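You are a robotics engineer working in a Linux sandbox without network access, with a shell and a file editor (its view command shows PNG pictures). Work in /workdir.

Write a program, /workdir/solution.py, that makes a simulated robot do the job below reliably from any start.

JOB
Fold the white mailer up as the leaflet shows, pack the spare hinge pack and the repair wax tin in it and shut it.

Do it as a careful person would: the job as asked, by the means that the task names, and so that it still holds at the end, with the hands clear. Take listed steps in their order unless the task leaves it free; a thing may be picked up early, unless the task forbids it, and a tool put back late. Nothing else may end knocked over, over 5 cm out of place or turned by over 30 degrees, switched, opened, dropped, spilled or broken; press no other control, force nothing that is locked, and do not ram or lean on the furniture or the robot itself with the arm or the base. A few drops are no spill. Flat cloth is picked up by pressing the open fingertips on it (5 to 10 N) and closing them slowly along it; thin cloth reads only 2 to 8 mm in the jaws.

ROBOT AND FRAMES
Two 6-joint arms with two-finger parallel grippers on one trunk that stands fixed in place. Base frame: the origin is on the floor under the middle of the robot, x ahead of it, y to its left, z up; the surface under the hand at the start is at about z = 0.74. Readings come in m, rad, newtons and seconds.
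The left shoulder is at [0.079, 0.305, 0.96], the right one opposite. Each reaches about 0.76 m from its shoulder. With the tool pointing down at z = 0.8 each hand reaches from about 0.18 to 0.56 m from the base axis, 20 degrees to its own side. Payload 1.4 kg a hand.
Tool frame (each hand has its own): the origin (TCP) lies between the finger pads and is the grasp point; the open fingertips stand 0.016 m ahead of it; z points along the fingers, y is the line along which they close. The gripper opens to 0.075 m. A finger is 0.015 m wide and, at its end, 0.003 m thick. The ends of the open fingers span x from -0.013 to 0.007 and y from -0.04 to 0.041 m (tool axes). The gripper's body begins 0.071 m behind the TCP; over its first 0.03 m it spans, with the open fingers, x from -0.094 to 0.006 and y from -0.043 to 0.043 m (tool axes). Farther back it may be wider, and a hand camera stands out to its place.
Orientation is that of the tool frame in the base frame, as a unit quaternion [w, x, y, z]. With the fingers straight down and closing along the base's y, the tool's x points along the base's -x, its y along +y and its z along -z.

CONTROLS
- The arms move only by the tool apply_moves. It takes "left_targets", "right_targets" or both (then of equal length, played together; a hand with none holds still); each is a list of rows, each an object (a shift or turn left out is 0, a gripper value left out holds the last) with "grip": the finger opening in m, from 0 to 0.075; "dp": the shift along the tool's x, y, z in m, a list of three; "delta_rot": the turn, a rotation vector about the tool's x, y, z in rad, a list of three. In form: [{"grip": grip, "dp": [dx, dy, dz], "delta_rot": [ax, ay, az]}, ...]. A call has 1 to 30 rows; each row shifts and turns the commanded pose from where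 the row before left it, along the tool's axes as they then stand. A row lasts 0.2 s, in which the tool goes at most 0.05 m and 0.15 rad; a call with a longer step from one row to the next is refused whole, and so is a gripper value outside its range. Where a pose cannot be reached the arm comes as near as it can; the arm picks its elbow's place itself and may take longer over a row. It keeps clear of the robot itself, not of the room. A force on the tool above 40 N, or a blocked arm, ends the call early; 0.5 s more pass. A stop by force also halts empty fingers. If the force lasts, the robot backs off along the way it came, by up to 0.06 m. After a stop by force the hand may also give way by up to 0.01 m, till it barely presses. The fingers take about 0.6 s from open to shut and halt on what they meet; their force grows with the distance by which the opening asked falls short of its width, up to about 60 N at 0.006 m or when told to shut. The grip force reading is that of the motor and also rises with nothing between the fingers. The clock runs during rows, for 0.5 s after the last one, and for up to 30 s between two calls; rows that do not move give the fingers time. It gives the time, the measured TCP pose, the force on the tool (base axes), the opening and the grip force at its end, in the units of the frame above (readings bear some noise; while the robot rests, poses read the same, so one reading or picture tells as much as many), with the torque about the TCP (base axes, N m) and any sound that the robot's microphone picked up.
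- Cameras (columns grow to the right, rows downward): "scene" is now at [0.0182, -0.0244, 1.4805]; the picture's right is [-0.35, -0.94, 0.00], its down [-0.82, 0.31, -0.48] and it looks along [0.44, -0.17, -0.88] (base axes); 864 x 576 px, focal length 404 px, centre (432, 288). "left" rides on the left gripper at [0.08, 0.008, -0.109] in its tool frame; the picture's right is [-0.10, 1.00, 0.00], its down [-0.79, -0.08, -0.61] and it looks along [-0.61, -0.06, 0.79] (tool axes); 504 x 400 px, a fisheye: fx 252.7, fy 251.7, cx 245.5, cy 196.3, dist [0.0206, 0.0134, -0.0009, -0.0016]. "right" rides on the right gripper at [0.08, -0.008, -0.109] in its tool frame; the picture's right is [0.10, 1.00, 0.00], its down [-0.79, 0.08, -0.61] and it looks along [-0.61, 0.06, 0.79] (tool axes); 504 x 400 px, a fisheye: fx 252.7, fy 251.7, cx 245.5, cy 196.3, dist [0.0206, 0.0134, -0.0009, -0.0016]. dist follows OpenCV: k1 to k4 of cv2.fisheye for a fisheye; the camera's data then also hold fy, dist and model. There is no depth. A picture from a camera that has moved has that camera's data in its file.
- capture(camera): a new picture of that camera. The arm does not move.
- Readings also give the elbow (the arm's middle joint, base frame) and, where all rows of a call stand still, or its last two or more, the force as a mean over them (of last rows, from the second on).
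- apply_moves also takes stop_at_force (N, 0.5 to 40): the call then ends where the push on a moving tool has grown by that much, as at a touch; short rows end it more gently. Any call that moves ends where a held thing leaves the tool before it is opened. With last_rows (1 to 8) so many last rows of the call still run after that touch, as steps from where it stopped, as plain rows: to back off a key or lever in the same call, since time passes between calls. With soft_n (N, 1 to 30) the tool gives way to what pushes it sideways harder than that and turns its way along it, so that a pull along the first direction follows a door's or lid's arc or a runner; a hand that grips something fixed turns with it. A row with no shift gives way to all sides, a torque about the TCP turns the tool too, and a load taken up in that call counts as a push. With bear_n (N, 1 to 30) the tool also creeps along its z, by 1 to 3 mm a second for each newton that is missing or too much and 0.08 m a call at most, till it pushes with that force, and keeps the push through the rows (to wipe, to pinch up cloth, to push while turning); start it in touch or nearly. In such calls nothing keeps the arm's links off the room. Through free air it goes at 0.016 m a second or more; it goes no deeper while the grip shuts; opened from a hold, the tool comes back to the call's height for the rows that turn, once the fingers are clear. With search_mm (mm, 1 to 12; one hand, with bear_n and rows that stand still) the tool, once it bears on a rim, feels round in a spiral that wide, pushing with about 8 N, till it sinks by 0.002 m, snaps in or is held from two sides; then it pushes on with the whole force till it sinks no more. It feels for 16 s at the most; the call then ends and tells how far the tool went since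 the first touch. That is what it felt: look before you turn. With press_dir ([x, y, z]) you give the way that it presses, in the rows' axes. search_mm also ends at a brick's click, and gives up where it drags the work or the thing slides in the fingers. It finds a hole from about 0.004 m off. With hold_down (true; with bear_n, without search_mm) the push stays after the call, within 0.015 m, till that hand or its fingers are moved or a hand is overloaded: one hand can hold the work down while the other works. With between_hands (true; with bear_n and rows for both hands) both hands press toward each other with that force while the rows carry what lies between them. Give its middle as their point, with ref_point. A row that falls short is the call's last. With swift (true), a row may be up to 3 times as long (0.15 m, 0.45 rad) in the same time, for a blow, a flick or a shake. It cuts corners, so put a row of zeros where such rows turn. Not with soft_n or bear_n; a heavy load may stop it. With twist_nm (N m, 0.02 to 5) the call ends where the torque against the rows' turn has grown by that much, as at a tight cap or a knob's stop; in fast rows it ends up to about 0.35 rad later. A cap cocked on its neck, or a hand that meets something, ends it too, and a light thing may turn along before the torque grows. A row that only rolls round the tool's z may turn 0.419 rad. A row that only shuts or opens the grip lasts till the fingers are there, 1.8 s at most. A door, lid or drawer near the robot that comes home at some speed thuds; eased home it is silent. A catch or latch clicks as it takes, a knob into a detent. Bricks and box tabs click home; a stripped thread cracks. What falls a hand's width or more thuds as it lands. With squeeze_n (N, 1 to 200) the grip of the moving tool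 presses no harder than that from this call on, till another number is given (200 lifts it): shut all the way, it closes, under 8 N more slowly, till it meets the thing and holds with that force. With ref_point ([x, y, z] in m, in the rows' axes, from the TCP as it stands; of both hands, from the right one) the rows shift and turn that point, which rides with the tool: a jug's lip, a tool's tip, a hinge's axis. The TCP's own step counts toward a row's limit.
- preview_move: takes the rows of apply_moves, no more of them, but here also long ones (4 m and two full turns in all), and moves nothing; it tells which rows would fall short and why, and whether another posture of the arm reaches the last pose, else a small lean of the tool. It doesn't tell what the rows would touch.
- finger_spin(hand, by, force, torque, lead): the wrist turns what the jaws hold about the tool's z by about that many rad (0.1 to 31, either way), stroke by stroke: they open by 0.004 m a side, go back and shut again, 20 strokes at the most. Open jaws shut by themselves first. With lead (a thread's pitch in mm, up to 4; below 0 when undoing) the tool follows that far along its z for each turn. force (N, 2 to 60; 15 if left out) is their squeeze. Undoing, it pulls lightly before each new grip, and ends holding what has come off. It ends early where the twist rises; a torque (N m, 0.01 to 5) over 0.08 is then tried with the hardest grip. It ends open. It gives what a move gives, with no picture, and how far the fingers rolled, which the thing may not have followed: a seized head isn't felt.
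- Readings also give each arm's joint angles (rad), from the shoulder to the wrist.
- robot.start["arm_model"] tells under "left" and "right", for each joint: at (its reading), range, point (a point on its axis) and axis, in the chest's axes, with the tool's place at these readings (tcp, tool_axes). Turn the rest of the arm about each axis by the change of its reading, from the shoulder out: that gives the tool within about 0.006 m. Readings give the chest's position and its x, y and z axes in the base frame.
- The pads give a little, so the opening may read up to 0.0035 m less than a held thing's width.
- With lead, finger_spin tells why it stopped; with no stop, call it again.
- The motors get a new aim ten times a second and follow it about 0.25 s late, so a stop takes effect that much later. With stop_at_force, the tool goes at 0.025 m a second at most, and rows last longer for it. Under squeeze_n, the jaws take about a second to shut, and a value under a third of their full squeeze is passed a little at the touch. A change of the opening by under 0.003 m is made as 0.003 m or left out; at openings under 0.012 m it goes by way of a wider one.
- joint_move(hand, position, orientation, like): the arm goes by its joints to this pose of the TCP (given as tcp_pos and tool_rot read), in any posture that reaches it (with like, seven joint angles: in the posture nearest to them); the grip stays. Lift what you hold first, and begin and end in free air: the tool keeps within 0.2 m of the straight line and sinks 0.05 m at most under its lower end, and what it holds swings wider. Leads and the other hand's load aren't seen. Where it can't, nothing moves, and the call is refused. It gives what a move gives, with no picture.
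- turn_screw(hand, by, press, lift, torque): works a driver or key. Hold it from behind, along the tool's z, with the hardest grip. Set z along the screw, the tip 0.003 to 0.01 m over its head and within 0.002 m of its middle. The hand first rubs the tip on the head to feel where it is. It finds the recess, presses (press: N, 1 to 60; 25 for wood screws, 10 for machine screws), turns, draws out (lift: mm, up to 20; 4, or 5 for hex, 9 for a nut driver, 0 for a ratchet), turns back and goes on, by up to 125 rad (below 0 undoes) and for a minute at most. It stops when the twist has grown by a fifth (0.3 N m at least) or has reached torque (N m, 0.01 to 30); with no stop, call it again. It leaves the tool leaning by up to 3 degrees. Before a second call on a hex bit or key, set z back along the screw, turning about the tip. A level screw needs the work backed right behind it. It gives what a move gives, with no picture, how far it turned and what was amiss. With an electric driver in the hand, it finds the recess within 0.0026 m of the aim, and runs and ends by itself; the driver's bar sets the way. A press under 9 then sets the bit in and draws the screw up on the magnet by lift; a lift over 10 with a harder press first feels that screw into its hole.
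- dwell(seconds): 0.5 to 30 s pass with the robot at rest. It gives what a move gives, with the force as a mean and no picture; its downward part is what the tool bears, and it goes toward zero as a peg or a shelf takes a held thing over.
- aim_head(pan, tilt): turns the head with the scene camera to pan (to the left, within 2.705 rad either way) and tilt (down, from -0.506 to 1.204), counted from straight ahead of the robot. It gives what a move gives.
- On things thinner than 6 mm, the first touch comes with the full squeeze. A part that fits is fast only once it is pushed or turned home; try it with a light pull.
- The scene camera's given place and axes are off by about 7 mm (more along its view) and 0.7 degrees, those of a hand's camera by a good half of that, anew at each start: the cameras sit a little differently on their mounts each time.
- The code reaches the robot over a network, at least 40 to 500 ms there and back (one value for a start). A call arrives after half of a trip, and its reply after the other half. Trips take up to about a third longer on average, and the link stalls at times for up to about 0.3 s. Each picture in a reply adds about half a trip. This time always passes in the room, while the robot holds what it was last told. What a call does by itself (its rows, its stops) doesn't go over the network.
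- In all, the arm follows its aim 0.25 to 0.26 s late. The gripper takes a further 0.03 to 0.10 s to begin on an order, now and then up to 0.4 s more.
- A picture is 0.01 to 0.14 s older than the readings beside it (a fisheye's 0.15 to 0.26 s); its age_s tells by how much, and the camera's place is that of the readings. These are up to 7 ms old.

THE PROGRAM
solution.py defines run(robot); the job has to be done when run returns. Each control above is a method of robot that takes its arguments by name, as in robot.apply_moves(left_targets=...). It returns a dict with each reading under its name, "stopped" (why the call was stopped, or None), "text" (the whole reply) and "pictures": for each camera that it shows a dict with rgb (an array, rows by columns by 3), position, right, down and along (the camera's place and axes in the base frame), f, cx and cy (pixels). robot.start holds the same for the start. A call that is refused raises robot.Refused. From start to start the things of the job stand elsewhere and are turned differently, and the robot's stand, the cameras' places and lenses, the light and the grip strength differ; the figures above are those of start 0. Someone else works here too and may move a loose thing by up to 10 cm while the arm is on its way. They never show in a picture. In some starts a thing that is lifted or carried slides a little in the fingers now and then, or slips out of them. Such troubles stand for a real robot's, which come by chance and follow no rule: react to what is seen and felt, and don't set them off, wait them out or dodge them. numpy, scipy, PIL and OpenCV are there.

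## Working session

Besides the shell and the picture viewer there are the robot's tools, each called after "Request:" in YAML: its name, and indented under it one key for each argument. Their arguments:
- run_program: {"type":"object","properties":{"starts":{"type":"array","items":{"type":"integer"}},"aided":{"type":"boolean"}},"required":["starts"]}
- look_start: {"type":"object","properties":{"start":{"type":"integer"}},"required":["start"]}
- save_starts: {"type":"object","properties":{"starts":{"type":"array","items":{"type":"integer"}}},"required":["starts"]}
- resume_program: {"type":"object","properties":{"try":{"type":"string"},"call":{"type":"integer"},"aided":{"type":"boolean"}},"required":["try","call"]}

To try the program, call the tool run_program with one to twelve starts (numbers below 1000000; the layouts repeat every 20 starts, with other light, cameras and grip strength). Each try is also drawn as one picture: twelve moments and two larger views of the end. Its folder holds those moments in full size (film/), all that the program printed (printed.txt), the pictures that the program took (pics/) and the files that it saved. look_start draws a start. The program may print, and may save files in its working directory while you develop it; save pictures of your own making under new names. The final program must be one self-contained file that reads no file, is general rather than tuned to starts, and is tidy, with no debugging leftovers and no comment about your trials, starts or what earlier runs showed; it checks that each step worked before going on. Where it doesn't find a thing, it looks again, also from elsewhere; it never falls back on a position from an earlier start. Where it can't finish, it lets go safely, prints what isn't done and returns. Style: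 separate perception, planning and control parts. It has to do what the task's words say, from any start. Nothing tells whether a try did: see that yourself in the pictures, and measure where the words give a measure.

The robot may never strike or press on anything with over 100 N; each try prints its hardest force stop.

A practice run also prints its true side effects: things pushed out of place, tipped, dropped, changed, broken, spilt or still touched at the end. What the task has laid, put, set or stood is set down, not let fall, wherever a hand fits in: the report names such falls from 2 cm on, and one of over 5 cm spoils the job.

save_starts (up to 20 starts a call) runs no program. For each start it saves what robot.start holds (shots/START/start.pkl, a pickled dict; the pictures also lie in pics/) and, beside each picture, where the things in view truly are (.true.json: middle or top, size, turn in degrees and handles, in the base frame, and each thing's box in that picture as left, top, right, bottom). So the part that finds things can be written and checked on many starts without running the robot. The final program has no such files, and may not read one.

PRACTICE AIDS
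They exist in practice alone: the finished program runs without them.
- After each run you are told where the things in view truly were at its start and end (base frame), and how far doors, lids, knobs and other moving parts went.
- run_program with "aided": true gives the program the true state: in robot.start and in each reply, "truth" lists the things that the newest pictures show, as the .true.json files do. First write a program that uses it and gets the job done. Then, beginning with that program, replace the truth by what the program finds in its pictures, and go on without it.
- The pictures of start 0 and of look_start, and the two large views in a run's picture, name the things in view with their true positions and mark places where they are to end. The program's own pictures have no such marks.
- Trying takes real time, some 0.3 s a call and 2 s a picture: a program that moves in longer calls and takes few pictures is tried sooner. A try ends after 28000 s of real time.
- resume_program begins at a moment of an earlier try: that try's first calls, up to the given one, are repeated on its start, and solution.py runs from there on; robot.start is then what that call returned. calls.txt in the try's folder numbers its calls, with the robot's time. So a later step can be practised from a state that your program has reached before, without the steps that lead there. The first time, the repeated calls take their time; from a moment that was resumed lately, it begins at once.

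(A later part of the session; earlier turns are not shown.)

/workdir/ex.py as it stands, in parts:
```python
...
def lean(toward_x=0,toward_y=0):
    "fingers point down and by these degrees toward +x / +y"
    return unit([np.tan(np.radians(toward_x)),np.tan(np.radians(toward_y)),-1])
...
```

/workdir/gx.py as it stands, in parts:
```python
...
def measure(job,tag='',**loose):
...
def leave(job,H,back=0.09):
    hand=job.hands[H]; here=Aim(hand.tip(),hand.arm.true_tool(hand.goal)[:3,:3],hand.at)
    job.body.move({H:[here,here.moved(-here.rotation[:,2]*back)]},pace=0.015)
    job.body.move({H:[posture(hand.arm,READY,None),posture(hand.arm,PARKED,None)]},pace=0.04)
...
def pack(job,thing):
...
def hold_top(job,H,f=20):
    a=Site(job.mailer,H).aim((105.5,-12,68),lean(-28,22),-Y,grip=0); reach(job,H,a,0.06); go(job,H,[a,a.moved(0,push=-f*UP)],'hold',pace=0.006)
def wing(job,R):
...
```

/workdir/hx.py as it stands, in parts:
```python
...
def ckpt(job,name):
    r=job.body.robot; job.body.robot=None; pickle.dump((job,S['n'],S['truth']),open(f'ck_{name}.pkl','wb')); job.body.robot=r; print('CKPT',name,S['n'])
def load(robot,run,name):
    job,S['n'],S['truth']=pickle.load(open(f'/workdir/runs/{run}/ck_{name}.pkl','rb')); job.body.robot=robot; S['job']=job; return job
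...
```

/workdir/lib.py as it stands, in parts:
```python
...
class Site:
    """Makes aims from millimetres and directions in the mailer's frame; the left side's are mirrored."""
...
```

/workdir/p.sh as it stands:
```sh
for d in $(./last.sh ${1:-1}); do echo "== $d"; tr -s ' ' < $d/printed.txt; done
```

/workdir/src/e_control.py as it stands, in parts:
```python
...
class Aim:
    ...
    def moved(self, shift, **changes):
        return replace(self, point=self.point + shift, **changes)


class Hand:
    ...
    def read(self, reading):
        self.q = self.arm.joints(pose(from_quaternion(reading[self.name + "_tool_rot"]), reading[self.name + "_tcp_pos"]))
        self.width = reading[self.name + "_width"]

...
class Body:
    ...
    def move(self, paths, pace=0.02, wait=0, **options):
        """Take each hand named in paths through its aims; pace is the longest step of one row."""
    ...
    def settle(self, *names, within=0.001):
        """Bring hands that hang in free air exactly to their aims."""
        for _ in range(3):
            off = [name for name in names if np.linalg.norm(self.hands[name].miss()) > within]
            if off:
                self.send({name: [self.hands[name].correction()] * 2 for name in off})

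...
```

```bash
cd /workdir; cat fx.py gx.py
```

```text
from ex import *
I=np.interp
def out(el,yy=0): return unit([-cos(el),np.tan(np.radians(yy)),-sin(el)])
def ear_handle(job,wall,R='right'):
    S_=Site(job.mailer,R); w={'front':-1,'back':1}[wall]; ear=f'right {wall} ear'
    y0=92*w; c=(104.8,y0,1.5); N=5
    A=lambda p,push=(0,0,0): S_.aim(p,lean(-10,-10 if w<0 else 0),-Y,push=push,grip=0.07,finger=X)
    first=A((174,y0,0)); job.come_down({R:first})
    go(job,R,[first,first.moved(0,push=-2.5*UP)],'touch',pace=0.005,cap=False)
    go(job,R,A((168,y0,0),(-N,0,-2)),'in',pace=0.004,cap=False)
    go(job,R,A((168,y0,0.5),(-N,0,0)),'in',pace=0.004,cap=False)
    path=[]
    for a in (5,10,20,30,45,60,68):
        d=X*cos(a)+Z*sin(a); t=-X*sin(a)+Z*cos(a)
        path.append(A(arc(c,X,63.3,a)-0.5*Z,-d*N*(1 if a<25 else 0.6 if a<50 else 0.4)+1*t))
    go(job,R,path,'pried',pace=0.008)
    go(job,R,[A((127,y0,70)),A((155,y0,70)),A((185,y0,55))],'off')
    e0,pre,top={'front':(60,10,40),'back':(50,15,66)}[wall]
    E=lambda t,x,g,e=e0: ride(S_,panel_poses({wall:t,ear:e})[ear],(x,107*w,1.5),(-cos(pre),-sin(pre),0),-Y,grip=g)
    go(job,R,[E(0,175,0.05,38),E(0,150,0.04,40),E(0,135,0.03,45),E(0,133,0.012)],'around')
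    go(job,R,E(0,133,0.0),'pinch',wait=3)
    go(job,R,[E(t,133,0.0) for t in np.linspace(0,top,5)[1:]],top,pace=0.008,pic=wall+'top')
    go(job,R,[E(0.55*top,133,0.0),E(0.5*top,133,0.02,45),E(0.45*top,180,0.04,38)],'open',pace=0.008)
    P=lambda e,f=0: S_.aim(carry(panel_poses({wall:0.43*top,ear:e})[ear],(148,80*w,3)),lean(-25,-8 if w<0 else 0),-Y,grip=0,push=(0,0,-f))
    go(job,R,[E(0.45*top,200,0.02,50),P(35).moved(UP*0.03),P(35),P(15),P(0,1)],'flat',pace=0.012)
    go(job,R,[P(10).moved(UP*0.06)],'up',pace=0.02)
def front_push(job,R='right'):
    S_=Site(job.mailer,R)
    def W(t,f=1):
        M=PP('front',front=t); N=I(t,[15,45,70],[4,2.5,0])*f; T=4.5*f*I(t,[15,30],[0.5,1])
        return S_.aim(carry(M,[-25,-I(t,[15,60],[129,121]),I(t,[15,30,60,90],[-11,-10,-5,0])]),lean(-22,15),(1,-0.1,0),grip=0.07,finger=-Y,push=M[:3,:3]@[0,N,T])
    first=W(15,0).moved(S_.way((0,-0.009,0)))
    job.come_down({R:first},hover=0.05); go(job,R,first,'before',pic='f0')
    for ts in ((15,),(25,35),(50,70,90)): go(job,R,[W(t) for t in ts],ts[-1],pace=0.008)
    drive(job,R,[(t,W(t),S_.way(PP('front',front=t)[:3,2])) for t in (102,114,126,138,146,152)],9)
    go(job,R,[W(130,0.5),W(100,0),W(70,0)],'back')
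    go(job,R,W(70,0).moved(UP*0.05),'up')
def back_sweep(job,R='right'):
    S_=Site(job.mailer,R)
    def W(t,dx=0,f=1):
        M=PP('back',back=t); y=I(t,[30,80,130],[222,205,128])
        return S_.aim(carry(M,[I(t,[15,30,60,130],[135,130,105,85])+dx,y,I(t,[30,60,120,150],[-15,-20,-8,-3])]),out(I(t,[30,90,150],[18,25,45]),I(t,[30,75],[15,0])),-Y,grip=0,push=M[:3,2]*f*I(t,[30,60,150],[0,200,280])/(y-66))
    go(job,R,[W(30,70).moved(0,free=True),W(20,50),W(20)],'under')
    go(job,R,[W(t) for t in (35,50,65,80)],80,pace=0.012)
    drive(job,R,[(t,W(t),S_.way(PP('back',back=t)[:3,2])) for t in (95,110,122,134,144,152)],9)
    go(job,R,[W(130,f=0.5),W(105,f=0),W(75,f=0),W(70,80,f=0)],'out',pace=0.012,pic='out')

def drive(job,R,steps,limit):
    extra=0; h=job.hands[R]
    for t,aim,n in steps:
        for _ in range(4):
            go(job,R,aim.moved(0,push=aim.push+extra*n),f'{t} +{extra:.1f}',pace=0.008,pic=f'd{S["n"]}')
            behind=-h.miss()@n; spent=extra>=limit; extra=np.clip(extra+np.clip(behind*400,-3,3),-3,limit)
            if behind<0.004: break
            if spent: return
from fx import *
from px import *
def measure(job,tag='',**loose):
    loose={k.replace('_',' '):v for k,v in loose.items()}
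    P=job.look(); A=dict({k:0.0 for k in PANELS if k!='base'},**getattr(job,'angles',{})); pl=job.mailer
    save('m%d'%S['n'])
    pl,_,f=refine(P,pl,A,{},(6,4,2.5,1.5),0.02)
    for _ in range(2):
        for n,(lo,hi) in loose.items():
            A[n]=max(np.arange(lo,hi+1,3.0),key=lambda a:agreement(P,pl,{**A,n:a},family(n),2))
    for w in ((3,2,1.5),(1.5,1,1)): pl,A,f=refine(P,pl,A,{k:5 for k in A},w)
    job.mailer,job.angles=pl,A; T=true_angles(S['truth'],S['n']); m=S['truth'].get('white mailer')
    print(S['n'],'M',tag,f"{pl[0,3]*1000:.0f},{pl[1,3]*1000:.0f},{np.degrees(yaw_of(pl)):.1f} (true {m['centre'][0]*1000:.0f},{m['centre'][1]*1000:.0f},{m['yaw']:.0f}) ok{f.matched.mean():.2f}",
          ' '.join(f"{ABB[k]}={a:.0f}"+(f"({T[k]:.0f})" if k in T else '') for k,a in A.items() if abs(a)>3 or abs(T.get(k,0))>3))
def take_wall(job,H,target=None,f=6):
    G=lambda m,g,t=job.angles['front'],push=(0,0,0): Site(m,H).aim(carry(PP('front',front=t),[62,-108,1.5]),lean(-25,0),X,grip=g,push=push)
    job.come_down({H:G(job.mailer,0.035)},hover=0.06); go(job,H,[G(job.mailer,0.035),G(job.mailer,0)],'pinch',wait=3,cap=False)
    if target is not None:
        go(job,H,[G(job.mailer,0).moved(UP*0.003),G(target,0).moved(UP*0.003)],'moved',cap=False,pace=0.006); job.mailer=target
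    go(job,H,[G(job.mailer,0),G(job.mailer,0,push=(0,0,-f))],'held',cap=False)
def let_go(job,H):
    hand=job.hands[H]; here=Aim(hand.tip(),hand.arm.true_tool(hand.goal)[:3,:3],hand.at)
    job.body.move({H:[here,here.moved(0,grip=0.035),here.moved(-here.rotation[:,2]*0.06)]},pace=0.012)
def ear_pose(job,R,wall,e): return panel_poses({wall:job.angles[wall],f'right {wall} ear':e})[f'right {wall} ear']
def front_ear(job,R):
    S_=Site(job.mailer,R); e0=job.angles[R+' front ear']
    def W(e,f=1):
        M=ear_pose(job,R,'front',e)
        return S_.aim(carry(M,[104.8+I(e,[30,150],[45,42]),-(66.4+36),-5]),lean(I(e,[0,90],[-8,-25]),0),X,grip=0,push=M[:3,2]*f*I(e,[0,160],[1.2,2]))
    first=W(e0-22,0); job.come_down({R:first},hover=0.06); go(job,R,first,'before',pic='e0')
    for es in ((e0,0,20,40),(60,80,100),(120,135,150),(160,170)): go(job,R,[W(e) for e in es],es[-1],pic=f'e{es[-1]}',wait=2)
    go(job,R,[W(150,0),W(120,0),W(90,0),W(65,0),W(65,0).moved(UP*0.06)],'up',pace=0.015)
def back_ear(job,R):
    S_=Site(job.mailer,R); e0=job.angles[R+' back ear']
    def W(e,f=1):
        M=ear_pose(job,R,'back',e)
        return S_.aim(carry(M,[104.8+I(e,[0,90],[50,45]),66.4+14,-I(e,[90,150],[8,3])]),lean(I(e,[30,80,130],[-46,-34,-18]),I(e,[0,60,130],[-3,24,32])),(I(e,[45,130],[0.0,1]),I(e,[45,130],[-1,-0.2]),0),grip=0,push=M[:3,2]*f*I(e,[0,160],[1.2,2]))
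    first=W(e0-18,0); back=-first.rotation[:,2]*0.07
    job.body.move({R:[first.moved(back+S_.way((0.03,-0.12,0.03)),free=True),first.moved(back)]},pace=0.04); go(job,R,first,'before',pic='b0')
    for es in ((e0,15,30,45),(60,80,100),(120,135,150),(160,168)): go(job,R,[W(e) for e in es],es[-1],pic=f'b{es[-1]}',wait=2)
    last=W(65,0); go(job,R,[W(150,0),W(120,0),W(90,0),last,last.moved(-last.rotation[:,2]*0.07)],'up',pace=0.015)
def side_pry(job,R):
    S_=Site(job.mailer,R); c=(108.3,0,1.5); N=5
    A=lambda p,push=(0,0,0),a=0: S_.aim(p,lean(-10,I(a,[5,35],[5,22])),-Y,push=push,grip=0.07,finger=X)
    first=A((250.5,0,0)); job.come_down({R:first})
    go(job,R,[first,first.moved(0,push=-2.5*UP)],'touch',pace=0.005,cap=False)
    go(job,R,A((244.3,0,0),(-N,0,-2)),'in',pace=0.004,cap=False)
    go(job,R,A((244.3,0,0.5),(-N,0,0)),'in',pace=0.004,cap=False)
    for As in ((3,6,10),(15,20,30),(40,50)):
        path=[]
        for a in As:
            d=X*cos(a)+Z*sin(a); t=-X*sin(a)+Z*cos(a)
            path.append(A(arc(c,X,136,a)-0.5*Z,-d*N*I(a,[25,50],[1,0.6])+1.5*t,a))
        go(job,R,path,a,pace=0.008,pic=f'p{a}')
    go(job,R,[A((205,0,118),a=50),A((250,0,100),a=50),A((335,0,100),a=50)],'off',pace=0.015)
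def side_aim(job,R,a,p,f=1,grip=0.07):
    t=min(0.9*p,95); M=PP('right inner',right_outer=a,right_top=t,right_inner=p-t); P=carry(M,[I(a+p,[20,60,200,240],[232,226,226,236]),-5,-I(p,[0,70],[6,0])])
    if p>=90: grip=min(0.07,(I(p,[90,108,125,180],[124,116,112,111])-P[0])/1000)
    push=M[:3,2]*(I(p,[0,80,110,150],[3,3.5,3,0]) if p else 1.5)-X*I(p,[40,80,110,130],[0,1.5,1.5,0])
    return Site(job.mailer,R).aim(P,lean(I(a+p,[20,90,150],[-40,-8,0]),I(a,[20,60],[12,28])),-Y,grip=grip,finger=-X,push=push*f)
def side_roll(job,R):
    S_=Site(job.mailer,R); U=lambda a,f=1: side_aim(job,R,a,0,f,I(a,[45,80],[0,0.07]))
    first=U(12,0); go(job,R,[first.moved(S_.way((0.045,0,0.05))),first.moved(S_.way((0.04,0,0.0))),first],'under',pace=0.015,cap=False)
    go(job,R,[U(a) for a in (25,40,55,70,80,90)],90,cap=False)
    for Ps in ((15,30,45,60,75,90),(105,120),(135,150)):
        go(job,R,[side_aim(job,R,90,p) for p in Ps],Ps[-1],pic=f'v{Ps[-1]}',pace=0.008)
        if job.hands[R].miss()[2]>0.025: raise Trouble('jam')
    C=lambda g,z=15: S_.aim((110,-5,z),lean(0,28),-Y,grip=g,finger=X)
    for g in (0.03,0.024,0.018,0.012,0.006):
        go(job,R,C(g),g,pace=0.004,wait=2); print('     grip',S['last'][R+'_gripper_force'])
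    go(job,R,S_.aim((105,-5,15),lean(0,28),-Y,grip=0),'pinch',wait=3,pic='pinch')
    opened=S_.aim((105,-5,15),lean(0,28),-Y,grip=0.03); go(job,R,opened,'open',wait=2,pic='open')
    go(job,R,opened.moved(-opened.rotation[:,2]*0.07),'up',pace=0.015)

READY=(0.4,0,1.9,1.2,1.57,0)
def reach(job,H,a,back=0.09):
    free=a.moved(-a.rotation[:,2]*back,free=True,push=np.zeros(3))
    job.body.move({H:[posture(job.hands[H].arm,READY,None),free]},pace=0.04)
    job.body.move({H:a.moved(-a.rotation[:,2]*0.008,push=np.zeros(3))},pace=0.012,wait=1); job.body.settle(H,within=0.002)
def leave(job,H,back=0.09):
    hand=job.hands[H]; here=Aim(hand.tip(),hand.arm.true_tool(hand.goal)[:3,:3],hand.at)
    job.body.move({H:[here,here.moved(-here.rotation[:,2]*back)]},pace=0.015)
    job.body.move({H:[posture(hand.arm,READY,None),posture(hand.arm,PARKED,None)]},pace=0.04)
def hold_base(job,H,f=18):
    a=Site(job.mailer,H).aim((45,0,3),lean(-10,26),-Y,grip=0); reach(job,H,a); job.body.move({H:[a,a.moved(0,push=-f*UP)]},pace=0.012)
def hold_ear(job,H,f=22):
    S_=Site(job.mailer,H); b=job.angles['back']; e=job.angles[H+' back ear']
    def G(t,e,g,push=(0,0,0)):
        M=panel_poses({'back':t,'right back ear':e})['right back ear']
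        return ride(S_,M,(104.8+47,66.4+42,1.5),(-sin(38),-cos(38),0),X,grip=g,push=push)
    reach(job,H,G(b,e,0.035),0.07); go(job,H,[G(b,e,0.035),G(b,e,0)],'pinch',wait=3,cap=False)
    go(job,H,[G((b+91)/2,91,0),G(91,90,0),G(91,90,0,(0,0,-f))],'upright',pace=0.006)
def hand_picture(job,H):
    hand=job.hands[H]; P=job.body.picture(H)
    P.place=hand.tool()@inverse(hand.arm.tool(hand.q))@P.place@nudge(hand.arm.errors[12:]); return P
def grasp_aim(arm,place,thing):
    out=unit((place[:3,3]-arm.shoulder)*[1,1,0]); way=out if thing is TIN else place[:3,0]*np.sign(place[:3,0]@out)
    return Aim(place[:3,3]+UP*0.007+way*0.005,axes(way*sin(28)-UP*cos(28),-way),grip=0.075)
def pack(job,thing):
    H=thing.hand; hand=job.hands[H]; place=job.find(thing); a=grasp_aim(hand.arm,place,thing); t=S['truth'][thing.name]; print(thing.name,place[:2,3],np.degrees(yaw_of(place)),t['centre'],t['yaw'])
    job.body.move({H:a.moved(UP*0.05,free=True)},pace=0.04,wait=2)
    p2=find_thing(hand_picture(job,H),thing,near=place[:3,3]); save('hover'+H); print('hand',None if p2 is None else (p2[:2,3],np.degrees(yaw_of(p2))))
    job.body.move({H:a.moved(UP*0.025)},pace=0.012,wait=1); job.body.settle(H,within=0.002)
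    go(job,H,a,'down',cap=False); job.body.move({H:a.moved(0,grip=0)},wait=5,squeeze_n=12); print('grip',hand.width,S['last'][H+'_gripper_force'])
    hand_picture(job,H); save('held'+H)
    b=Site(job.mailer,H).aim((38,10,10),lean(0,28),-Y,grip=0)
    job.body.move({H:[a.moved(UP*0.02,grip=0),a.moved(UP*0.085,grip=0)]},pace=0.012,carrying=True); print('F',S['last'][H+'_wrist_force'])
    job.body.move({H:b.moved(UP*0.085,free=True)},pace=0.02,wait=1,carrying=True); job.body.settle(H,within=0.002); st(job,'over',name='over'+H)
    hand_picture(job,H); save('heldb'+H)
    go(job,H,b.moved(UP*0.01),'low',cap=False); go(job,H,b.moved(0,push=-2*UP),'set',pace=0.005,cap=False)
    job.body.move({H:b.moved(0,grip=0.064)},wait=3,squeeze_n=200); go(job,H,b.moved(UP*0.08,grip=0.064),'up',cap=False,pace=0.015); leave(job,H,0.01)
    job.look(); t=S['truth'][thing.name]; print('in box',Site(job.mailer).local(np.array(t['centre'])),t['yaw'],t['tilt'])
def hold_top(job,H,f=20):
    a=Site(job.mailer,H).aim((105.5,-12,68),lean(-28,22),-Y,grip=0); reach(job,H,a,0.06); go(job,H,[a,a.moved(0,push=-f*UP)],'hold',pace=0.006)
def wing(job,R):
    S_=Site(job.mailer,R)
    def W(e,f=1,g=None):
        M=panel_poses({'back':job.angles['back'],'lid':job.angles['lid'],'right wing':e}); P=carry(M['right wing'],[97+I(e,[0,90],[47,44]),192,-I(e,[0,70],[6,0])])
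        ahead=(P-carry(M['lid'],[97,192,0]))@M['lid'][:3,2]
        if g is None: g=I(e,[20,70],[0,0.07]) if e<90 else min(0.07,(ahead+I(e,[90,110,130],[16,8,2]))/1000)
        return S_.aim(P,M['lid'][:3,:3]@[-cos(35),-sin(35),I(e,[0,60],[0.15,0])],Z,grip=g,finger=-Y,push=M['right wing'][:3,2]*f*I(e,[0,110,150],[2.5,2,0]))
    first=W(-15,0); job.body.move({R:[first.moved(S_.way((0.09,-0.08,0.03)),free=True),first.moved(S_.way((0.06,0.0,0.02))),first]},pace=0.03); go(job,R,first,'before',pic='w0')
    for es in ((0,15,30),(45,60),(75,90),(105,120),(135,150),(160,),(170,)): go(job,R,[W(e) for e in es],es[-1],pic=f'w{es[-1]}',pace=0.008)
    go(job,R,[W(140,0),W(110,0),W(85,0),W(85,0).moved(S_.way((0.06,-0.02,0.03)))],'off',pace=0.015); job.park(R)
```

```bash
cd /workdir; cat px.py mock.py body.py mont.py solution.py last.sh; cat tmp/t4.py
```

```text
"""articulated perception (draft)"""
from lib import *

def within(corners, points, margin=0.0):
    """Whether flat points lie in an anticlockwise convex outline."""
    corners = np.array(corners, float)
    outward = unit(np.roll(corners, -1, 0) - corners)[:, ::-1] * [1, -1]
    return np.all(points[..., :2] @ outward.T < np.sum(corners * outward, axis=1) + margin, axis=-1)

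def rim(name):
    """Points round a panel, the way out of the card at each, and whether the card is cut there."""
    panel = PANELS[name]
    borders = [panel.corners + panel.corners[:1]] + (panel.cuts if name == "base" else [])
    points, outward = cut_samples(replace(panel, cuts=borders), 4)
    joined = [other for key, other in PANELS.items() if key == panel.parent or other.parent == name]
    return points, outward, ~np.any([within(other.corners, points + outward, 1.5) for other in joined], axis=0)

RIMS = {name: rim(name) for name in PANELS}

def family(name):
    return [name] + [member for key, panel in PANELS.items() if panel.parent == name for member in family(key)]

def nearest_card(poses, eye, points):
    """How far along each ray from the eye through a point the first panel lies (1 at the point)."""
    nearest = np.full(len(points), np.inf)
    for name, m in poses.items():
        start, rays = carry(inverse(m), eye), (points - eye) @ m[:3, :3]
        reach = (CARD / 2 - start[2]) / (rays[:, 2] + 1e-9)
        nearest = np.where(within(PANELS[name].corners, start + reach[:, None] * rays), np.minimum(nearest, reach), nearest)
    return nearest

def dark_edges(angles, eye, names=PANELS):
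    """The edges at which white card is seen against its own cut face or the bench: by panel, in flat coordinates."""
    poses, edges, tests = panel_poses(angles), {}, []
    for name in names:
        points, outward, cut = RIMS[name]
        view = unit(carry(inverse(poses[name]), eye) - points)
        points = points * [1, 1, view[0, 2] > 0]
        along = np.cross([0, 0, 1], outward)
        beside = unit(np.cross(along, view)) * np.sign(view[0, 2])
        edges[name] = np.stack([points, points + along, points + beside])
        dark = cut & (np.sum(view * outward, axis=1) > 0.35)
        tests.append((carry(poses[name], points - outward + view), carry(poses[name], points + 5 * beside), dark))
    inside, outside, dark = map(np.concatenate, zip(*tests))
    hits = nearest_card(poses, eye, np.vstack([inside, outside])).reshape(2, -1)
    shown = np.split((hits[0] > 1) & (dark | np.isinf(hits[1])), np.cumsum([len(RIMS[name][0]) for name in names]))
    return {name: edges[name][:, keep] for name, keep in zip(names, shown)}

def edge_pixels(picture, place, angles, edges):
    poses = panel_poses(angles)
    points = np.concatenate([carry(poses[name], flat) for name, flat in edges.items()], axis=1)
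    return picture.pixels(carry(place, points / 1000))

def eye_of(picture, place):
    return carry(inverse(place), picture.place[:3, 3]) * 1000

def agreement(picture, place, angles, names=PANELS, width=1.5):
    pixels = edge_pixels(picture, place, angles, dark_edges(angles, eye_of(picture, place), names))
    normals, scale = edge_normals(pixels)
    step = np.max([np.log(picture.sample(pixels[0] + (o - 1.5) * normals) / picture.sample(pixels[0] + (o + 0.8) * normals)) for o in (-0.7, 0, 0.7)], axis=0)
    return np.sum((np.clip(step / 0.25, -1, 1) - 0.35) * scale)

def refine(picture, place, angles, spreads, widths=(3, 2, 1.5, 1, 1), shift=0.01):
    names = list(spreads)
    def state(v):
        return place @ nudge([v[0], v[1], 0, 0, 0, v[2]]), {**angles, **{n: angles.get(n, 0) + a for n, a in zip(names, v[3:])}}
    edges = dark_edges(angles, eye_of(picture, place))
    fit = fit_edges(picture, lambda v: edge_pixels(picture, *state(v), edges), [shift, shift, 6 * shift, *spreads.values()], widths)
    return *state(fit.values), fit

def draw(picture, place, angles, s=3, box=(280, 130, 590, 370), color=(0, 0, 255)):
    im = cv2.resize(picture.rgb[box[1]:box[3], box[0]:box[2], ::-1].copy(), None, fx=s, fy=s, interpolation=cv2.INTER_CUBIC)
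    for p in edge_pixels(picture, place, angles, dark_edges(angles, eye_of(picture, place)))[0]:
        cv2.circle(im, tuple(np.round((p - box[:2] + .5) * s - .5).astype(int)), 1, color, -1)
    return im

TRUE = {'front': 'front wall', 'back': 'back wall', 'lid': 'lid', 'tuck': 'tuck flap'}
for s in SIDES:
    TRUE.update({f'{s} {a}': f'{s} {b}' for a, b in (('front ear', 'front ear'), ('back ear', 'back ear'), ('outer', 'outer wall'), ('top', 'wall top'), ('inner', 'inner wall'), ('wing', 'lid wing'))})
def true_angles(truth, n=None):
    return {k: truth[v]['now'] for k, v in TRUE.items() if v in truth and (n is None or truth[v]['n'] >= n)}
"""offline dry run: prints clearances of every move"""
import gx, ex, hx, fx
from gx import *
REC={h:[] for h in SIDES}; IGN=set(); LIM=[12]
_lead=Hand.lead
def lead(self,q):
    REC[self.name].append((self.arm.true_tool(q),self.grip,q)); return _lead(self,q)
def send(self,steps,**k):
    job=S['job']; n=max(map(len,REC.values())); worst={}
    def note(k,v,what=''):
        if k not in worst or v<worst[k][0]: worst[k]=(v,what)
    for i in range(n):
        Sp={h:body.spheres(h,*(REC[h][min(i,len(REC[h])-1)][:2] if REC[h] else (hand.tool(),hand.grip))) for h,hand in self.hands.items()}
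        note('hands',body.gap(*Sp.values())*1000-5)
        for h in steps:
            q=REC[h][min(i,len(REC[h])-1)][2]; m=np.minimum(q-JOINT_LOW,JOINT_HIGH-q); note(h[0]+'q',m.min()*100,f'q{m.argmin()+1}')
            note(h[0]+'plate',body.plate_gap(Sp[h])*1000-15); note(h[0]+'floor',body.floor_gap(Sp[h][Sp[h][:,3]>.0075])*1000+5)
            for p,(d,j) in pgaps(job.mailer,Sp[h],getattr(job,'angles',{}),LIM[0]).items():
                if p not in IGN and (d<0 or body.NAMES[j] not in('f4','f14','f26')) and not(p=='O' and d>-5): note(h[0]+':'+p,d,body.NAMES[j]+f'@{i}/{n}')
    off={'hands':5,'rplate':15,'lplate':15,'rfloor':-5,'lfloor':-5}
    f=traceback.extract_stack(); where=' '.join(f'{x.name}:{x.lineno}' for x in f if x.name not in('<module>','send','move','run','go'))
    out=' '.join(f'{k}={v+off.get(k,0):.0f}{w and "("+w+")"}' for k,(v,w) in worst.items() if v<LIM[0])
    if out: print('  ',where,'|',out)
    for h in steps: REC[h].clear(); self.hands[h].q=self.hands[h].goal.copy(); self.hands[h].width=self.hands[h].grip
def mock(x=0.39,**angles):
    Hand.lead=lead; Body.send=send; Body.settle=lambda *a,**k:None
    def go(job,name,aims,tag='',pace=0.01,pic=None,cap=True,wait=1): job.body.move({name:aims},pace=pace)
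    for m in (gx,ex,fx): m.go=go; m.st=lambda *a,**k:None
    gx.measure=lambda *a,**k:None
    job=offline(); S['job']=job; job.mailer=on_bench(x,0,-np.pi/2); job.angles=dict({k:0 for k in PANELS},**{k.replace('_',' '):v for k,v in angles.items()})
    for hand in job.hands.values(): hand.q=np.array(PARKED); hand.start_afresh()
    return job
"""sphere model of the arm"""
from lib import *
from functools import lru_cache
@lru_cache(None)
def grip_spheres(w=0.0):
    S=[]
    for s in (-1,1):
        for z,xs,r,y in ((12,(-3,),4,2),(2,(-3,),5,3),(-10,(-2,-13),6,4),(-22,(-3,-16,-28),8,5),(-36,(-5,-22,-40),10,8),(-52,(-7,-30,-62),12,13)):
            S+=[(x,s*(y+w*500),z,r) for x in xs]
    S+=[(x,y,-84,16) for x in (-78,-44,-10) for y in (-28,0,28)]
    S+=[(-44,0,z,31) for z in (-105,-130,-160)]
    S+=[(x,0,-127,12) for x in (0,25,50,70)]+[(92,0,-120,19)]
    return np.array(S,float)/1000
ARMS={h:Arm(h) for h in SIDES}
NAMES=['f%d'%z for s in (0,1) for z,n in ((4,1),(14,1),(26,2),(38,3),(52,3),(68,3)) for _ in range(n)]+['body']*9+['mot']*3+['stalk']*4+['cam']+['q5']*2+['arm']*14
def spheres(h,M,w=0.0):
    arm=ARMS[h]; q=arm.joints(M)
    _,P,D=arm.links(q); G=grip_spheres(round(float(w),3)); out=-arm.sign*D[4]
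    S=[np.c_[carry(M,G[:,:3]),G[:,3]],np.array([[*(P[4]+out*d),0.032] for d in (0.045,0.068)])]
    d=unit(P[3]-P[2]); fz=turn(D[1]*np.arctan2(0.06,0.245))@np.cross(d,D[1])
    for a,b,r,n in ((P[1],P[2],0.045,5),(P[2]+0.05*fz,P[3],0.036,6),(P[3],P[4],0.036,3)):
        S.append(np.c_[a+(b-a)*np.linspace(0,1,n)[:,None],np.full(n,r)])
    return np.vstack(S)
def gap(A,Bs): return (np.linalg.norm(A[:,None,:3]-Bs[None,:,:3],axis=-1)-A[:,None,3]-Bs[None,:,3]).min()
def plate_gap(S):
    S=S[:-14]; lo=np.array([-0.078,-0.405,0.86]); hi=np.array([0.145,0.405,0.893])
    return (np.linalg.norm(S[:,:3]-np.clip(S[:,:3],lo,hi),axis=1)-S[:,3]).min()
def floor_gap(S,z=0.74): return (S[:,2]-S[:,3]).min()-z
import sys, cv2, numpy as np, pickle
# usage: mont.py out cols scale files...   (file may be path:x0,y0,x1,y1)
out,cols,sc=sys.argv[1],int(sys.argv[2]),float(sys.argv[3]); ims=[]
for f in sys.argv[4:]:
    crop=None
    if ':' in f: f,c=f.split(':'); crop=list(map(int,c.split(',')))
    im=pickle.load(open(f,'rb'))['rgb'][:,:,::-1].copy() if f.endswith('.pkl') else cv2.imread(f)
    if crop: im=im[crop[1]:crop[3],crop[0]:crop[2]]
    im=cv2.resize(im,None,fx=sc,fy=sc,interpolation=cv2.INTER_CUBIC if sc>1 else cv2.INTER_AREA)
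    cv2.putText(im,f.split('/')[-1][:-4],(3,13),0,0.45,(0,255,255),1); ims.append(im)
H=max(i.shape[0] for i in ims); W=max(i.shape[1] for i in ims)
M=np.zeros((H*((len(ims)+cols-1)//cols),W*cols,3),np.uint8)
for k,i in enumerate(ims): M[k//cols*H:k//cols*H+i.shape[0],k%cols*W:k%cols*W+i.shape[1]]=i
cv2.imwrite(out,M)
import sys; sys.path.insert(0,'/workdir')
from gx import *
@guard
def run(robot):
    job=load(robot,'052_start11','pried')
    side_roll(job,'left'); leave(job,'left',0.02); leave(job,'right'); job.angles.update({'left outer':90,'left top':85,'left inner':95}); measure(job); ckpt(job,'sides')
ls -d /workdir/runs/*/ | sort | tail -${1:-1} | sed 's,/$,,'
import sys; sys.path.insert(0,'/workdir')
from mock import *
LIM[0]=14
box=dict(front=88,right_front_ear=90,left_front_ear=90,right_back_ear=90,left_back_ear=90,**{f'{s}_{p}':90 for s in SIDES for p in('outer','top','inner')})
for b in (84,90):
    job=mock(0.39,back=b,**box); print(b)
    for H in SIDES:
        b_=Site(job.mailer,H).aim((38,10,10),lean(0,28),-Y,grip=0.064); chk2(job,H,[(z,b_.moved(UP*z),job.angles) for z in (0,0.04,0.085)],lim=20); break
    IGN.update(('lt','li','lo','lfe')); hold_top(job,'left'); IGN.add('rw'); wing(job,'right')
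```

```bash
cd /workdir; cat > solution.py <<'E'
import sys; sys.path.insert(0,'/workdir')
from gx import *
@guard
def run(robot):
    job=load(robot,'053_start11','sides')
    pack(job,PACK); pack(job,TIN); measure(job); ckpt(job,'packed')
    hold_top(job,'left'); wing(job,'right')
E
```

```text
(no output)
```

Request:
resume_program:
  try: "053_start11"
  call: 442
  aided: true

```text
start 11: the program ran to its end; ended at 877 s after 40 calls; force stops 0; side effects: spares wax is still touched; spares box right dust is still touched; picture: runs/054_start11/film.png
truly, at the start (base frame, m): white mailer middle [0.395, 0.06, 0.741], turned -97.0 degrees; spare hinge pack middle [0.352, 0.373, 0.75], turned -128.0 degrees; white mailer inside top [0.399, 0.06, 0.743], turned -97.0 degrees; repair wax tin middle [0.491, -0.223, 0.749], turned -63.0 degrees; white mailer left front ear middle [0.315, 0.207, 0.741], turned to -0.0 degrees (shut 90.0, open 0.0); white mailer front wall middle [0.297, 0.073, 0.741], turned to 0.0 degrees (shut 90.0, open 0.0); white mailer left outer wall middle [0.413, 0.2, 0.741], turned to 0.0 degrees (shut 90.0, open 0.0); white mailer left wall top middle [0.418, 0.236, 0.741], turned to 0.0 degrees (shut 90.0, open 0.0); white mailer left inner wall middle [0.422, 0.271, 0.741], turned to 0.0 degrees (shut 90.0, open 0.0); white mailer left back ear middle [0.509, 0.181, 0.741], turned to 0.0 degrees (shut 90.0, open 0.0); white mailer right front ear middle [0.28, -0.061, 0.741], turned to -0.0 degrees (shut 90.0, open 0.0); white mailer back wall middle [0.493, 0.048, 0.741], turned to -0.0 degrees (shut 90.0, open 0.0); white mailer right outer wall middle [0.376, -0.079, 0.741], turned to 0.0 degrees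 (shut 90.0, open 0.0); white mailer right inner wall middle [0.367, -0.15, 0.741], turned to 0.0 degrees (shut 90.0, open 0.0); white mailer right wall top middle [0.372, -0.115, 0.741], turned to 0.0 degrees (shut 90.0, open 0.0); white mailer right back ear middle [0.474, -0.086, 0.741], turned to 0.0 degrees (shut 90.0, open 0.0)
truly, at the end (base frame, m): white mailer middle [0.354, 0.134, 0.744], turned -104.0 degrees; spare hinge pack middle [0.363, 0.187, 0.756], turned 177.0 degrees; white mailer inside top [0.358, 0.133, 0.745], turned -104.0 degrees; repair wax tin middle [0.456, -0.024, 0.886], turned -82.0 degrees; white mailer right lid wing middle [0.412, -0.005, 0.87], turned to -1.2 degrees (shut 90.0, open 0.0); white mailer lid middle [0.44, 0.114, 0.869], turned to -13.7 degrees (shut 90.0, open 0.0); white mailer tuck flap middle [0.466, 0.107, 0.958], turned to -1.3 degrees (shut 90.0, open 0.0); white mailer right wall top middle [0.331, 0.032, 0.81], turned to 80.3 degrees (shut 90.0, open 0.0); white mailer right outer wall middle [0.329, 0.029, 0.777], turned to 89.6 degrees (shut 90.0, open 0.0); white mailer right inner wall middle [0.331, 0.036, 0.778], turned to 99.0 degrees (shut 90.0, open 0.0); white mailer back wall middle [0.42, 0.118, 0.774], turned to 89.3 degrees (shut 90.0, open 0.0); white mailer right front ear middle [0.293, 0.041, 0.778], turned to 89.6 degrees (shut 90.0, open 0.0); white mailer left lid wing middle [0.468, 0.232, 0.87], turned to 0.7 degrees (shut 90.0, open 0.0); white mailer front wall middle [0.289, 0.15, 0.779], turned to 87.7 degrees (shut 90.0, open 0.0); white mailer left back ear middle [0.415, 0.228, 0.774], turned to 89.6 degrees (shut 90.0, open 0.0); white mailer left wall top middle [0.381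, 0.236, 0.81], turned to 69.6 degrees (shut 90.0, open 0.0)
truly, parts that move: white mailer left front ear turns from 90 (shut) to 0 (open) degrees: -0 at the start, -0 to 95.1 on the way, 89.6 at the end; white mailer front wall turns from 90 (shut) to 0 (open) degrees: 0 at the start, 0 to 87.7 on the way, 87.7 at the end; white mailer left outer wall turns from 90 (shut) to 0 (open) degrees: 0 at the start, 0 to 90.5 on the way, 89.9 at the end; white mailer left wall top turns from 90 (shut) to 0 (open) degrees: 0 at the start, 0 to 99 on the way, 69.6 at the end; white mailer left inner wall turns from 90 (shut) to 0 (open) degrees: 0 at the start, 0 to 110.9 on the way, 108.4 at the end; white mailer left back ear turns from 90 (shut) to 0 (open) degrees: 0 at the start, 0 to 92.5 on the way, 89.6 at the end; white mailer right front ear turns from 90 (shut) to 0 (open) degrees: -0 at the start, -0 to 89.6 on the way, 89.6 at the end; white mailer back wall turns from 90 (shut) to 0 (open) degrees: -0 at the start, -0 to 89.3 on the way, 89.3 at the end
```

```bash
cd /workdir; sh p.sh
```

```text
== /workdir/runs/054_start11
spare hinge pack [0.421 0.431] 55.95406723022461 [0.416, 0.424, 0.75] -124.0
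hand (array([0.423, 0.434]), np.float64(55.95406723022461))
450 down F[0.5,0.2,2.0] L[-433,19,7]m[1,0,0]w75.0 | 
grip 0.0512 13.4
F [-0.2, -0.9, -4.0]
457 over L[-39,9,94]m[-1,-1,-1]w51.2 | F=87 B=86 lfe=90 lbe=90 lo=90 lt=69 li=109 rfe=90? rbe=90? ro=90? rt=80 ri=100 @385,-31,741,-99
459 low F[0.6,0.1,0.2] L[-38,11,22]m[0,1,2]w51.2 | 
460 set F[1.1,-1.8,3.1] L[-41,8,10]m[-3,-3,0]w51.2 | 
462 up F[-0.1,0.6,-2.6] L[-35,17,100]m[3,7,10]w64.3 | 
in box [-39.122 0.889 13. ] 178.0 0
repair wax tin [ 0.404 -0.441] -45.0 [0.403, -0.443, 0.749] -94.0
hand (array([ 0.409, -0.438]), np.float64(-45.0))
472 down F[0.4,-0.5,2.5] R[441,40,5]m[-2,3,-2]w74.8 | 
grip 0.05 11.7
F [0.3, 0.7, -3.2]
 ! 476 heard: click, click
480 over R[16,52,140]m[-22,42,45]w49.8 | F=88 B=89 L=-7 lfe=90? lbe=90? lo=90? lt=70 li=108 rfe=90 rbe=90? ro=90 rt=80 ri=99 @354,134,742,-104
 ! 482 stops so far: 1
 ! 482 stopped in row 4 (right hand): the arm was blocked (hand on something outside); the commanded pose is now the measured one
TROUBLE 482 a move was cut short: stopped in row 4 (right hand): the arm was blocked (hand on something outside); the commanded pose is now the measured one ['run:6', 'pack:110', 'go:23', 'move:614']
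 
```

```bash
cd /workdir; ls runs/054_start11 runs/054_start11/pics | head -50; python mont.py tmp/m.png 3 1 runs/054_start11/hoverleft.pkl runs/054_start11/heldleft.pkl runs/054_start11/heldbleft.pkl runs/054_start11/overleft.pkl:180,40,684,440 runs/054_start11/overright.pkl:180,40,684,440 runs/054_start11/heldright.pkl
```

```text
runs/054_start11:
calls.txt
film
film.png
heldbleft.pkl
heldbright.pkl
heldleft.pkl
heldright.pkl
hoverleft.pkl
hoverright.pkl
overleft.pkl
overright.pkl
pics
printed.txt
solution.py

runs/054_start11/pics:
507_scene.json
507_scene.png
508_scene.json
508_scene.png
510_left.json
510_left.png
517_left.json
517_left.png
522_scene.json
522_scene.png
523_left.json
523_left.png
530_scene.json
530_scene.png
531_scene.json
531_scene.png
533_right.json
533_right.png
539_right.json
539_right.png
545_scene.json
545_scene.png
546_right.json
546_right.png
```

View /workdir/tmp/m.png

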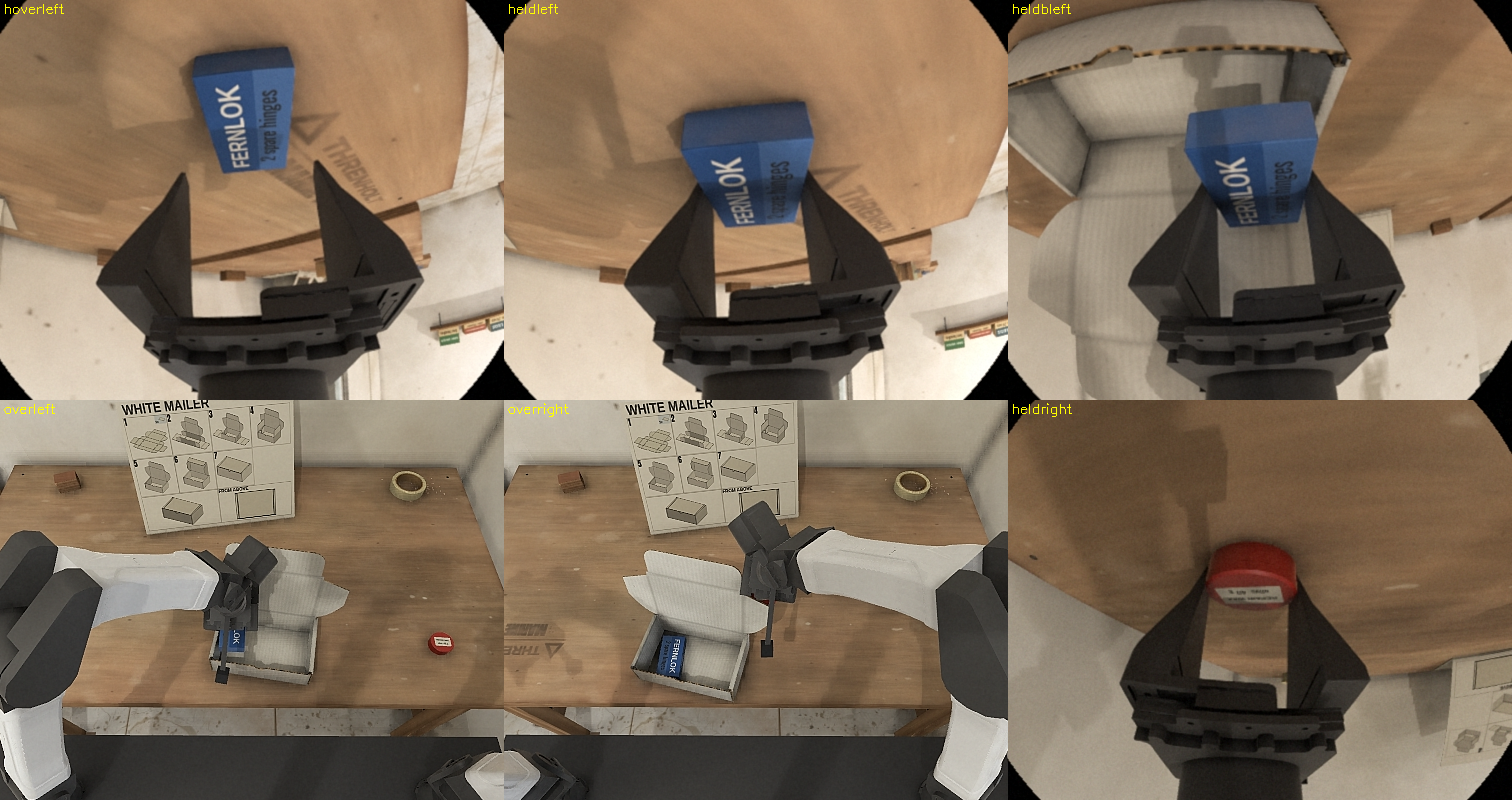

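```bash
cd /workdir; python - <<'E'
import re
s=open('gx.py').read()
s=s.replace("job.body.move({H:b.moved(UP*0.085,free=True)},pace=0.02,wait=1,carrying=True); job.body.settle(H,within=0.002); st(job,'over',name='over'+H)",
"via=Site(job.mailer,H).aim((260,-25,100),lean(0,28),-Y,grip=0,free=True)\n    job.body.move({H:[via,Site(job.mailer,H).aim((38,-10,100),lean(0,28),-Y,grip=0),b.moved(UP*0.075)]},pace=0.02,wait=1,carrying=True); job.body.settle(H,within=0.002); st(job,'over',name='over'+H)")
s=s.replace("go(job,H,b.moved(UP*0.08,grip=0.064),'up',cap=False,pace=0.015); leave(job,H,0.01)","go(job,H,b.moved(UP*0.03,grip=0.064),'up',cap=False,pace=0.015); leave(job,H,0.07)")
open('gx.py','w').write(s)
E
cat > solution.py <<'E'
import sys; sys.path.insert(0,'/workdir')
from gx import *
@guard
def run(robot):
    job=load(robot,'053_start11','sides')
    pack(job,PACK); pack(job,TIN); measure(job); ckpt(job,'packed')
    hold_top(job,'left'); wing(job,'right')
E
```

```text
(no output)
```

Request:
resume_program:
  try: "053_start11"
  call: 442
  aided: true

```text
start 11: the program ran to its end; ended at 927 s after 69 calls; force stops 0; side effects: spares box left roll is still touched; picture: runs/055_start11/film.png
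truly, at the start (base frame, m): white mailer middle [0.395, 0.06, 0.741], turned -97.0 degrees; spare hinge pack middle [0.352, 0.373, 0.75], turned -128.0 degrees; white mailer inside top [0.399, 0.06, 0.743], turned -97.0 degrees; repair wax tin middle [0.491, -0.223, 0.749], turned -63.0 degrees; white mailer left front ear middle [0.315, 0.207, 0.741], turned to -0.0 degrees (shut 90.0, open 0.0); white mailer front wall middle [0.297, 0.073, 0.741], turned to 0.0 degrees (shut 90.0, open 0.0); white mailer left outer wall middle [0.413, 0.2, 0.741], turned to 0.0 degrees (shut 90.0, open 0.0); white mailer left wall top middle [0.418, 0.236, 0.741], turned to 0.0 degrees (shut 90.0, open 0.0); white mailer left inner wall middle [0.422, 0.271, 0.741], turned to 0.0 degrees (shut 90.0, open 0.0); white mailer left back ear middle [0.509, 0.181, 0.741], turned to 0.0 degrees (shut 90.0, open 0.0); white mailer right front ear middle [0.28, -0.061, 0.741], turned to -0.0 degrees (shut 90.0, open 0.0); white mailer back wall middle [0.493, 0.048, 0.741], turned to -0.0 degrees (shut 90.0, open 0.0); white mailer right outer wall middle [0.376, -0.079, 0.741], turned to 0.0 degrees (shut 90.0, open 0.0); white mailer right inner wall middle [0.367, -0.15, 0.741], turned to 0.0 degrees (shut 90.0, open 0.0); white mailer right wall top middle [0.372, -0.115, 0.741], turned to 0.0 degrees (shut 90.0, open 0.0); white mailer right back ear middle [0.474, -0.086, 0.741], turned to 0.0 degrees (shut 90.0, open 0.0)
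truly, at the end (base frame, m): white mailer middle [0.387, -0.004, 0.741], turned -92.0 degrees; spare hinge pack middle [0.388, 0.036, 0.753], turned 178.0 degrees; white mailer inside top [0.391, -0.004, 0.743], turned -92.0 degrees; repair wax tin middle [0.396, -0.04, 0.752], turned -77.0 degrees; white mailer left wall top middle [0.391, 0.101, 0.808], turned to 68.9 degrees (shut 90.0, open 0.0); white mailer left inner wall middle [0.391, 0.097, 0.777], turned to 109.0 degrees (shut 90.0, open 0.0); white mailer left front ear middle [0.353, 0.102, 0.774], turned to 90.9 degrees (shut 90.0, open 0.0); white mailer left outer wall middle [0.391, 0.104, 0.774], turned to 90.4 degrees (shut 90.0, open 0.0); white mailer left lid wing middle [0.473, 0.115, 0.872], turned to 0.8 degrees (shut 90.0, open 0.0); white mailer front wall middle [0.319, -0.002, 0.774], turned to 86.8 degrees (shut 90.0, open 0.0); white mailer back wall middle [0.457, -0.006, 0.774], turned to 84.1 degrees (shut 90.0, open 0.0); white mailer lid middle [0.469, -0.007, 0.871], turned to -1.4 degrees (shut 90.0, open 0.0); white mailer tuck flap middle [0.48, -0.007, 0.964], turned to 1.3 degrees (shut 90.0, open 0.0); white mailer right wall top middle [0.384, -0.109, 0.807], turned to 79.8 degrees (shut 90.0, open 0.0); white mailer right inner wall middle [0.384, -0.105, 0.776], turned to 99.5 degrees (shut 90.0, open 0.0); white mailer right front ear middle [0.345, -0.108, 0.774], turned to 89.6 degrees (shut 90.0, open 0.0)
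truly, parts that move: white mailer left front ear turns from 90 (shut) to 0 (open) degrees: -0 at the start, -0 to 90.9 on the way, 90.9 at the end; white mailer front wall turns from 90 (shut) to 0 (open) degrees: 0 at the start, 0 to 86.8 on the way, 86.8 at the end; white mailer left outer wall turns from 90 (shut) to 0 (open) degrees: 0 at the start, 0 to 90.4 on the way, 90.4 at the end; white mailer left wall top turns from 90 (shut) to 0 (open) degrees: 0 at the start, 0 to 69.5 on the way, 68.9 at the end; white mailer left inner wall turns from 90 (shut) to 0 (open) degrees: 0 at the start, 0 to 109.6 on the way, 109 at the end; white mailer left back ear turns from 90 (shut) to 0 (open) degrees: 0 at the start, 0 to 0 on the way, 0 at the end; white mailer right front ear turns from 90 (shut) to 0 (open) degrees: -0 at the start, -0 to 89.6 on the way, 89.6 at the end; white mailer back wall turns from 90 (shut) to 0 (open) degrees: -0 at the start, -0 to 86.4 on the way, 84.1 at the end
```

```bash
cd /workdir; sh p.sh
```

```text
== /workdir/runs/055_start11
spare hinge pack [0.421 0.431] 56.309932708740234 [0.416, 0.424, 0.75] -124.0
hand (array([0.423, 0.435]), np.float64(56.309932708740234))
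448 down F[1.3,0.3,2.7] L[-434,18,6]m[0,0,-1]w75.0 | 
grip 0.0514 13.3
F [-0.7, -0.1, -3.9]
454 over L[-37,11,85]m[1,1,0]w51.2 | F=87 B=86 lfe=95? lbe=91? lo=90 lt=69 li=109 rfe=90 rbe=90? ro=90 rt=80 ri=100 @386,-3,741,-92
456 low F[0.3,0.0,-0.4] L[-39,9,18]m[-1,-1,-2]w51.2 | 
457 set F[-0.5,-1.3,5.3] L[-39,8,10]m[-2,-3,0]w51.2 | 
459 up F[-0.5,-0.2,-1.9] L[-30,19,52]m[8,9,11]w64.3 | 
in box [-34.935 -3.956 13. ] 178.0 0
repair wax tin [ 0.404 -0.441] -45.0 [0.403, -0.443, 0.749] -94.0
hand (array([ 0.409, -0.438]), np.float64(-45.0))
470 down F[0.2,-1.2,2.4] R[438,39,7]m[-6,2,0]w74.8 | 
grip 0.05 12.0
F [0.0, 0.4, -3.2]
478 over R[40,10,84]m[2,0,-1]w50.0 | F=87 B=86 lfe=90? lbe=91? lo=90 lt=70 li=109 rfe=90 rbe=90? ro=90 rt=80 ri=100 @386,-3,741,-92
480 low F[-0.6,2.0,1.1] R[34,17,22]m[-4,7,2]w50.0 | 
481 set F[0.0,-1.2,5.0] R[37,14,10]m[-1,4,0]w50.0 | 
483 up F[0.6,0.7,-1.6] R[36,14,43]m[-2,4,3]w64.0 | 
in box [40.706 6.926 12. ] -77.0 0
487 M 389,2,-92.3 (true 386,-3,-92) ok0.83 F=86 B=86 rfe=82(90) rbe=81 ro=88(90) rt=85(80) ri=95(100) lw=4 lfe=96 lbe=104 lo=89 lt=85 li=95
CKPT packed 487
491 hold F[-4.6,-4.8,25.0] L[-110,-13,68]m[-5,-2,0] | F=87 B=86 lfe=91 lbe=91? lo=90 lt=69 li=110 rfe=90 rbe=90? ro=90? rt=80 ri=100 @387,-3,741,-92
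494 before F[2.2,7.5,-2.0] R[127,111,190]m[-13,17,65] | F=87 B=86 lfe=91 lbe=91? lo=90 lt=69 li=110 rfe=90? rbe=90? ro=90? rt=80 ri=100 @387,-4,741,-92
496 30 F[2.4,5.7,-0.4] R[123,67,188]m[-16,11,60]w14.3 | F=87 B=86 lfe=91 lbe=91? lo=90 lt=69 li=109 rfe=90? rbe=90? ro=90? rt=80 ri=100 @387,-4,741,-92
498 60 F[1.4,5.7,-0.8] R[104,50,192]m[-17,12,62]w56.3 | F=87 B=86 lfe=91 lbe=91? lo=90 lt=69 li=109 rfe=90? rbe=90? ro=90? rt=80 ri=100 @387,-4,741,-92
500 90 F[1.8,4.6,-1.5] R[82,47,195]m[-16,16,65]w61.3 | F=87 B=86 lfe=91 lbe=91? lo=90 lt=69 li=109 rfe=90? rbe=90? ro=90? rt=80 ri=100 @387,-4,741,-92
502 120 F[0.9,5.8,-1.6] R[63,56,199]m[-13,19,69]w45.4 | F=87 B=86 lfe=91 lbe=91? lo=90 lt=69 li=109 rfe=90? rbe=90? ro=90? rt=80 ri=100 @387,-4,741,-92
504 150 F[2.0,-5.2,0.6] R[48,69,203]m[-12,17,74]w26.9 | F=87 B=86 lfe=91 lbe=91? lo=90 lt=69 li=109 rfe=90? rbe=90? ro=90? rt=80 ri=100 @387,-4,741,-92
506 160 F[2.8,-6.0,0.8] R[46,79,202]m[-10,21,74]w19.9 | F=87 B=86 L=-3 lfe=91 lbe=91? lo=90 lt=69 li=109 rfe=90? rbe=90? ro=90? rt=80 ri=100 rw=-6 @387,-4,741,-92
508 170 F[2.8,-6.3,1.7] R[45,84,202]m[-9,18,75]w10.5 | F=87 B=84 T=3 lfe=91 lbe=91? lo=90 lt=69 li=109 rfe=90? rbe=90? ro=90? rt=80 ri=100 rw=-8 @387,-4,741,-92
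510 off F[-1.8,0.1,-4.3] R[154,24,205]m[-9,12,45]w69.9 | F=87 B=84 lfe=91 lbe=91? lo=90 lt=69 li=109 rfe=90? rbe=90? ro=90 rt=80 ri=100 @387,-4,741,-92
 
```

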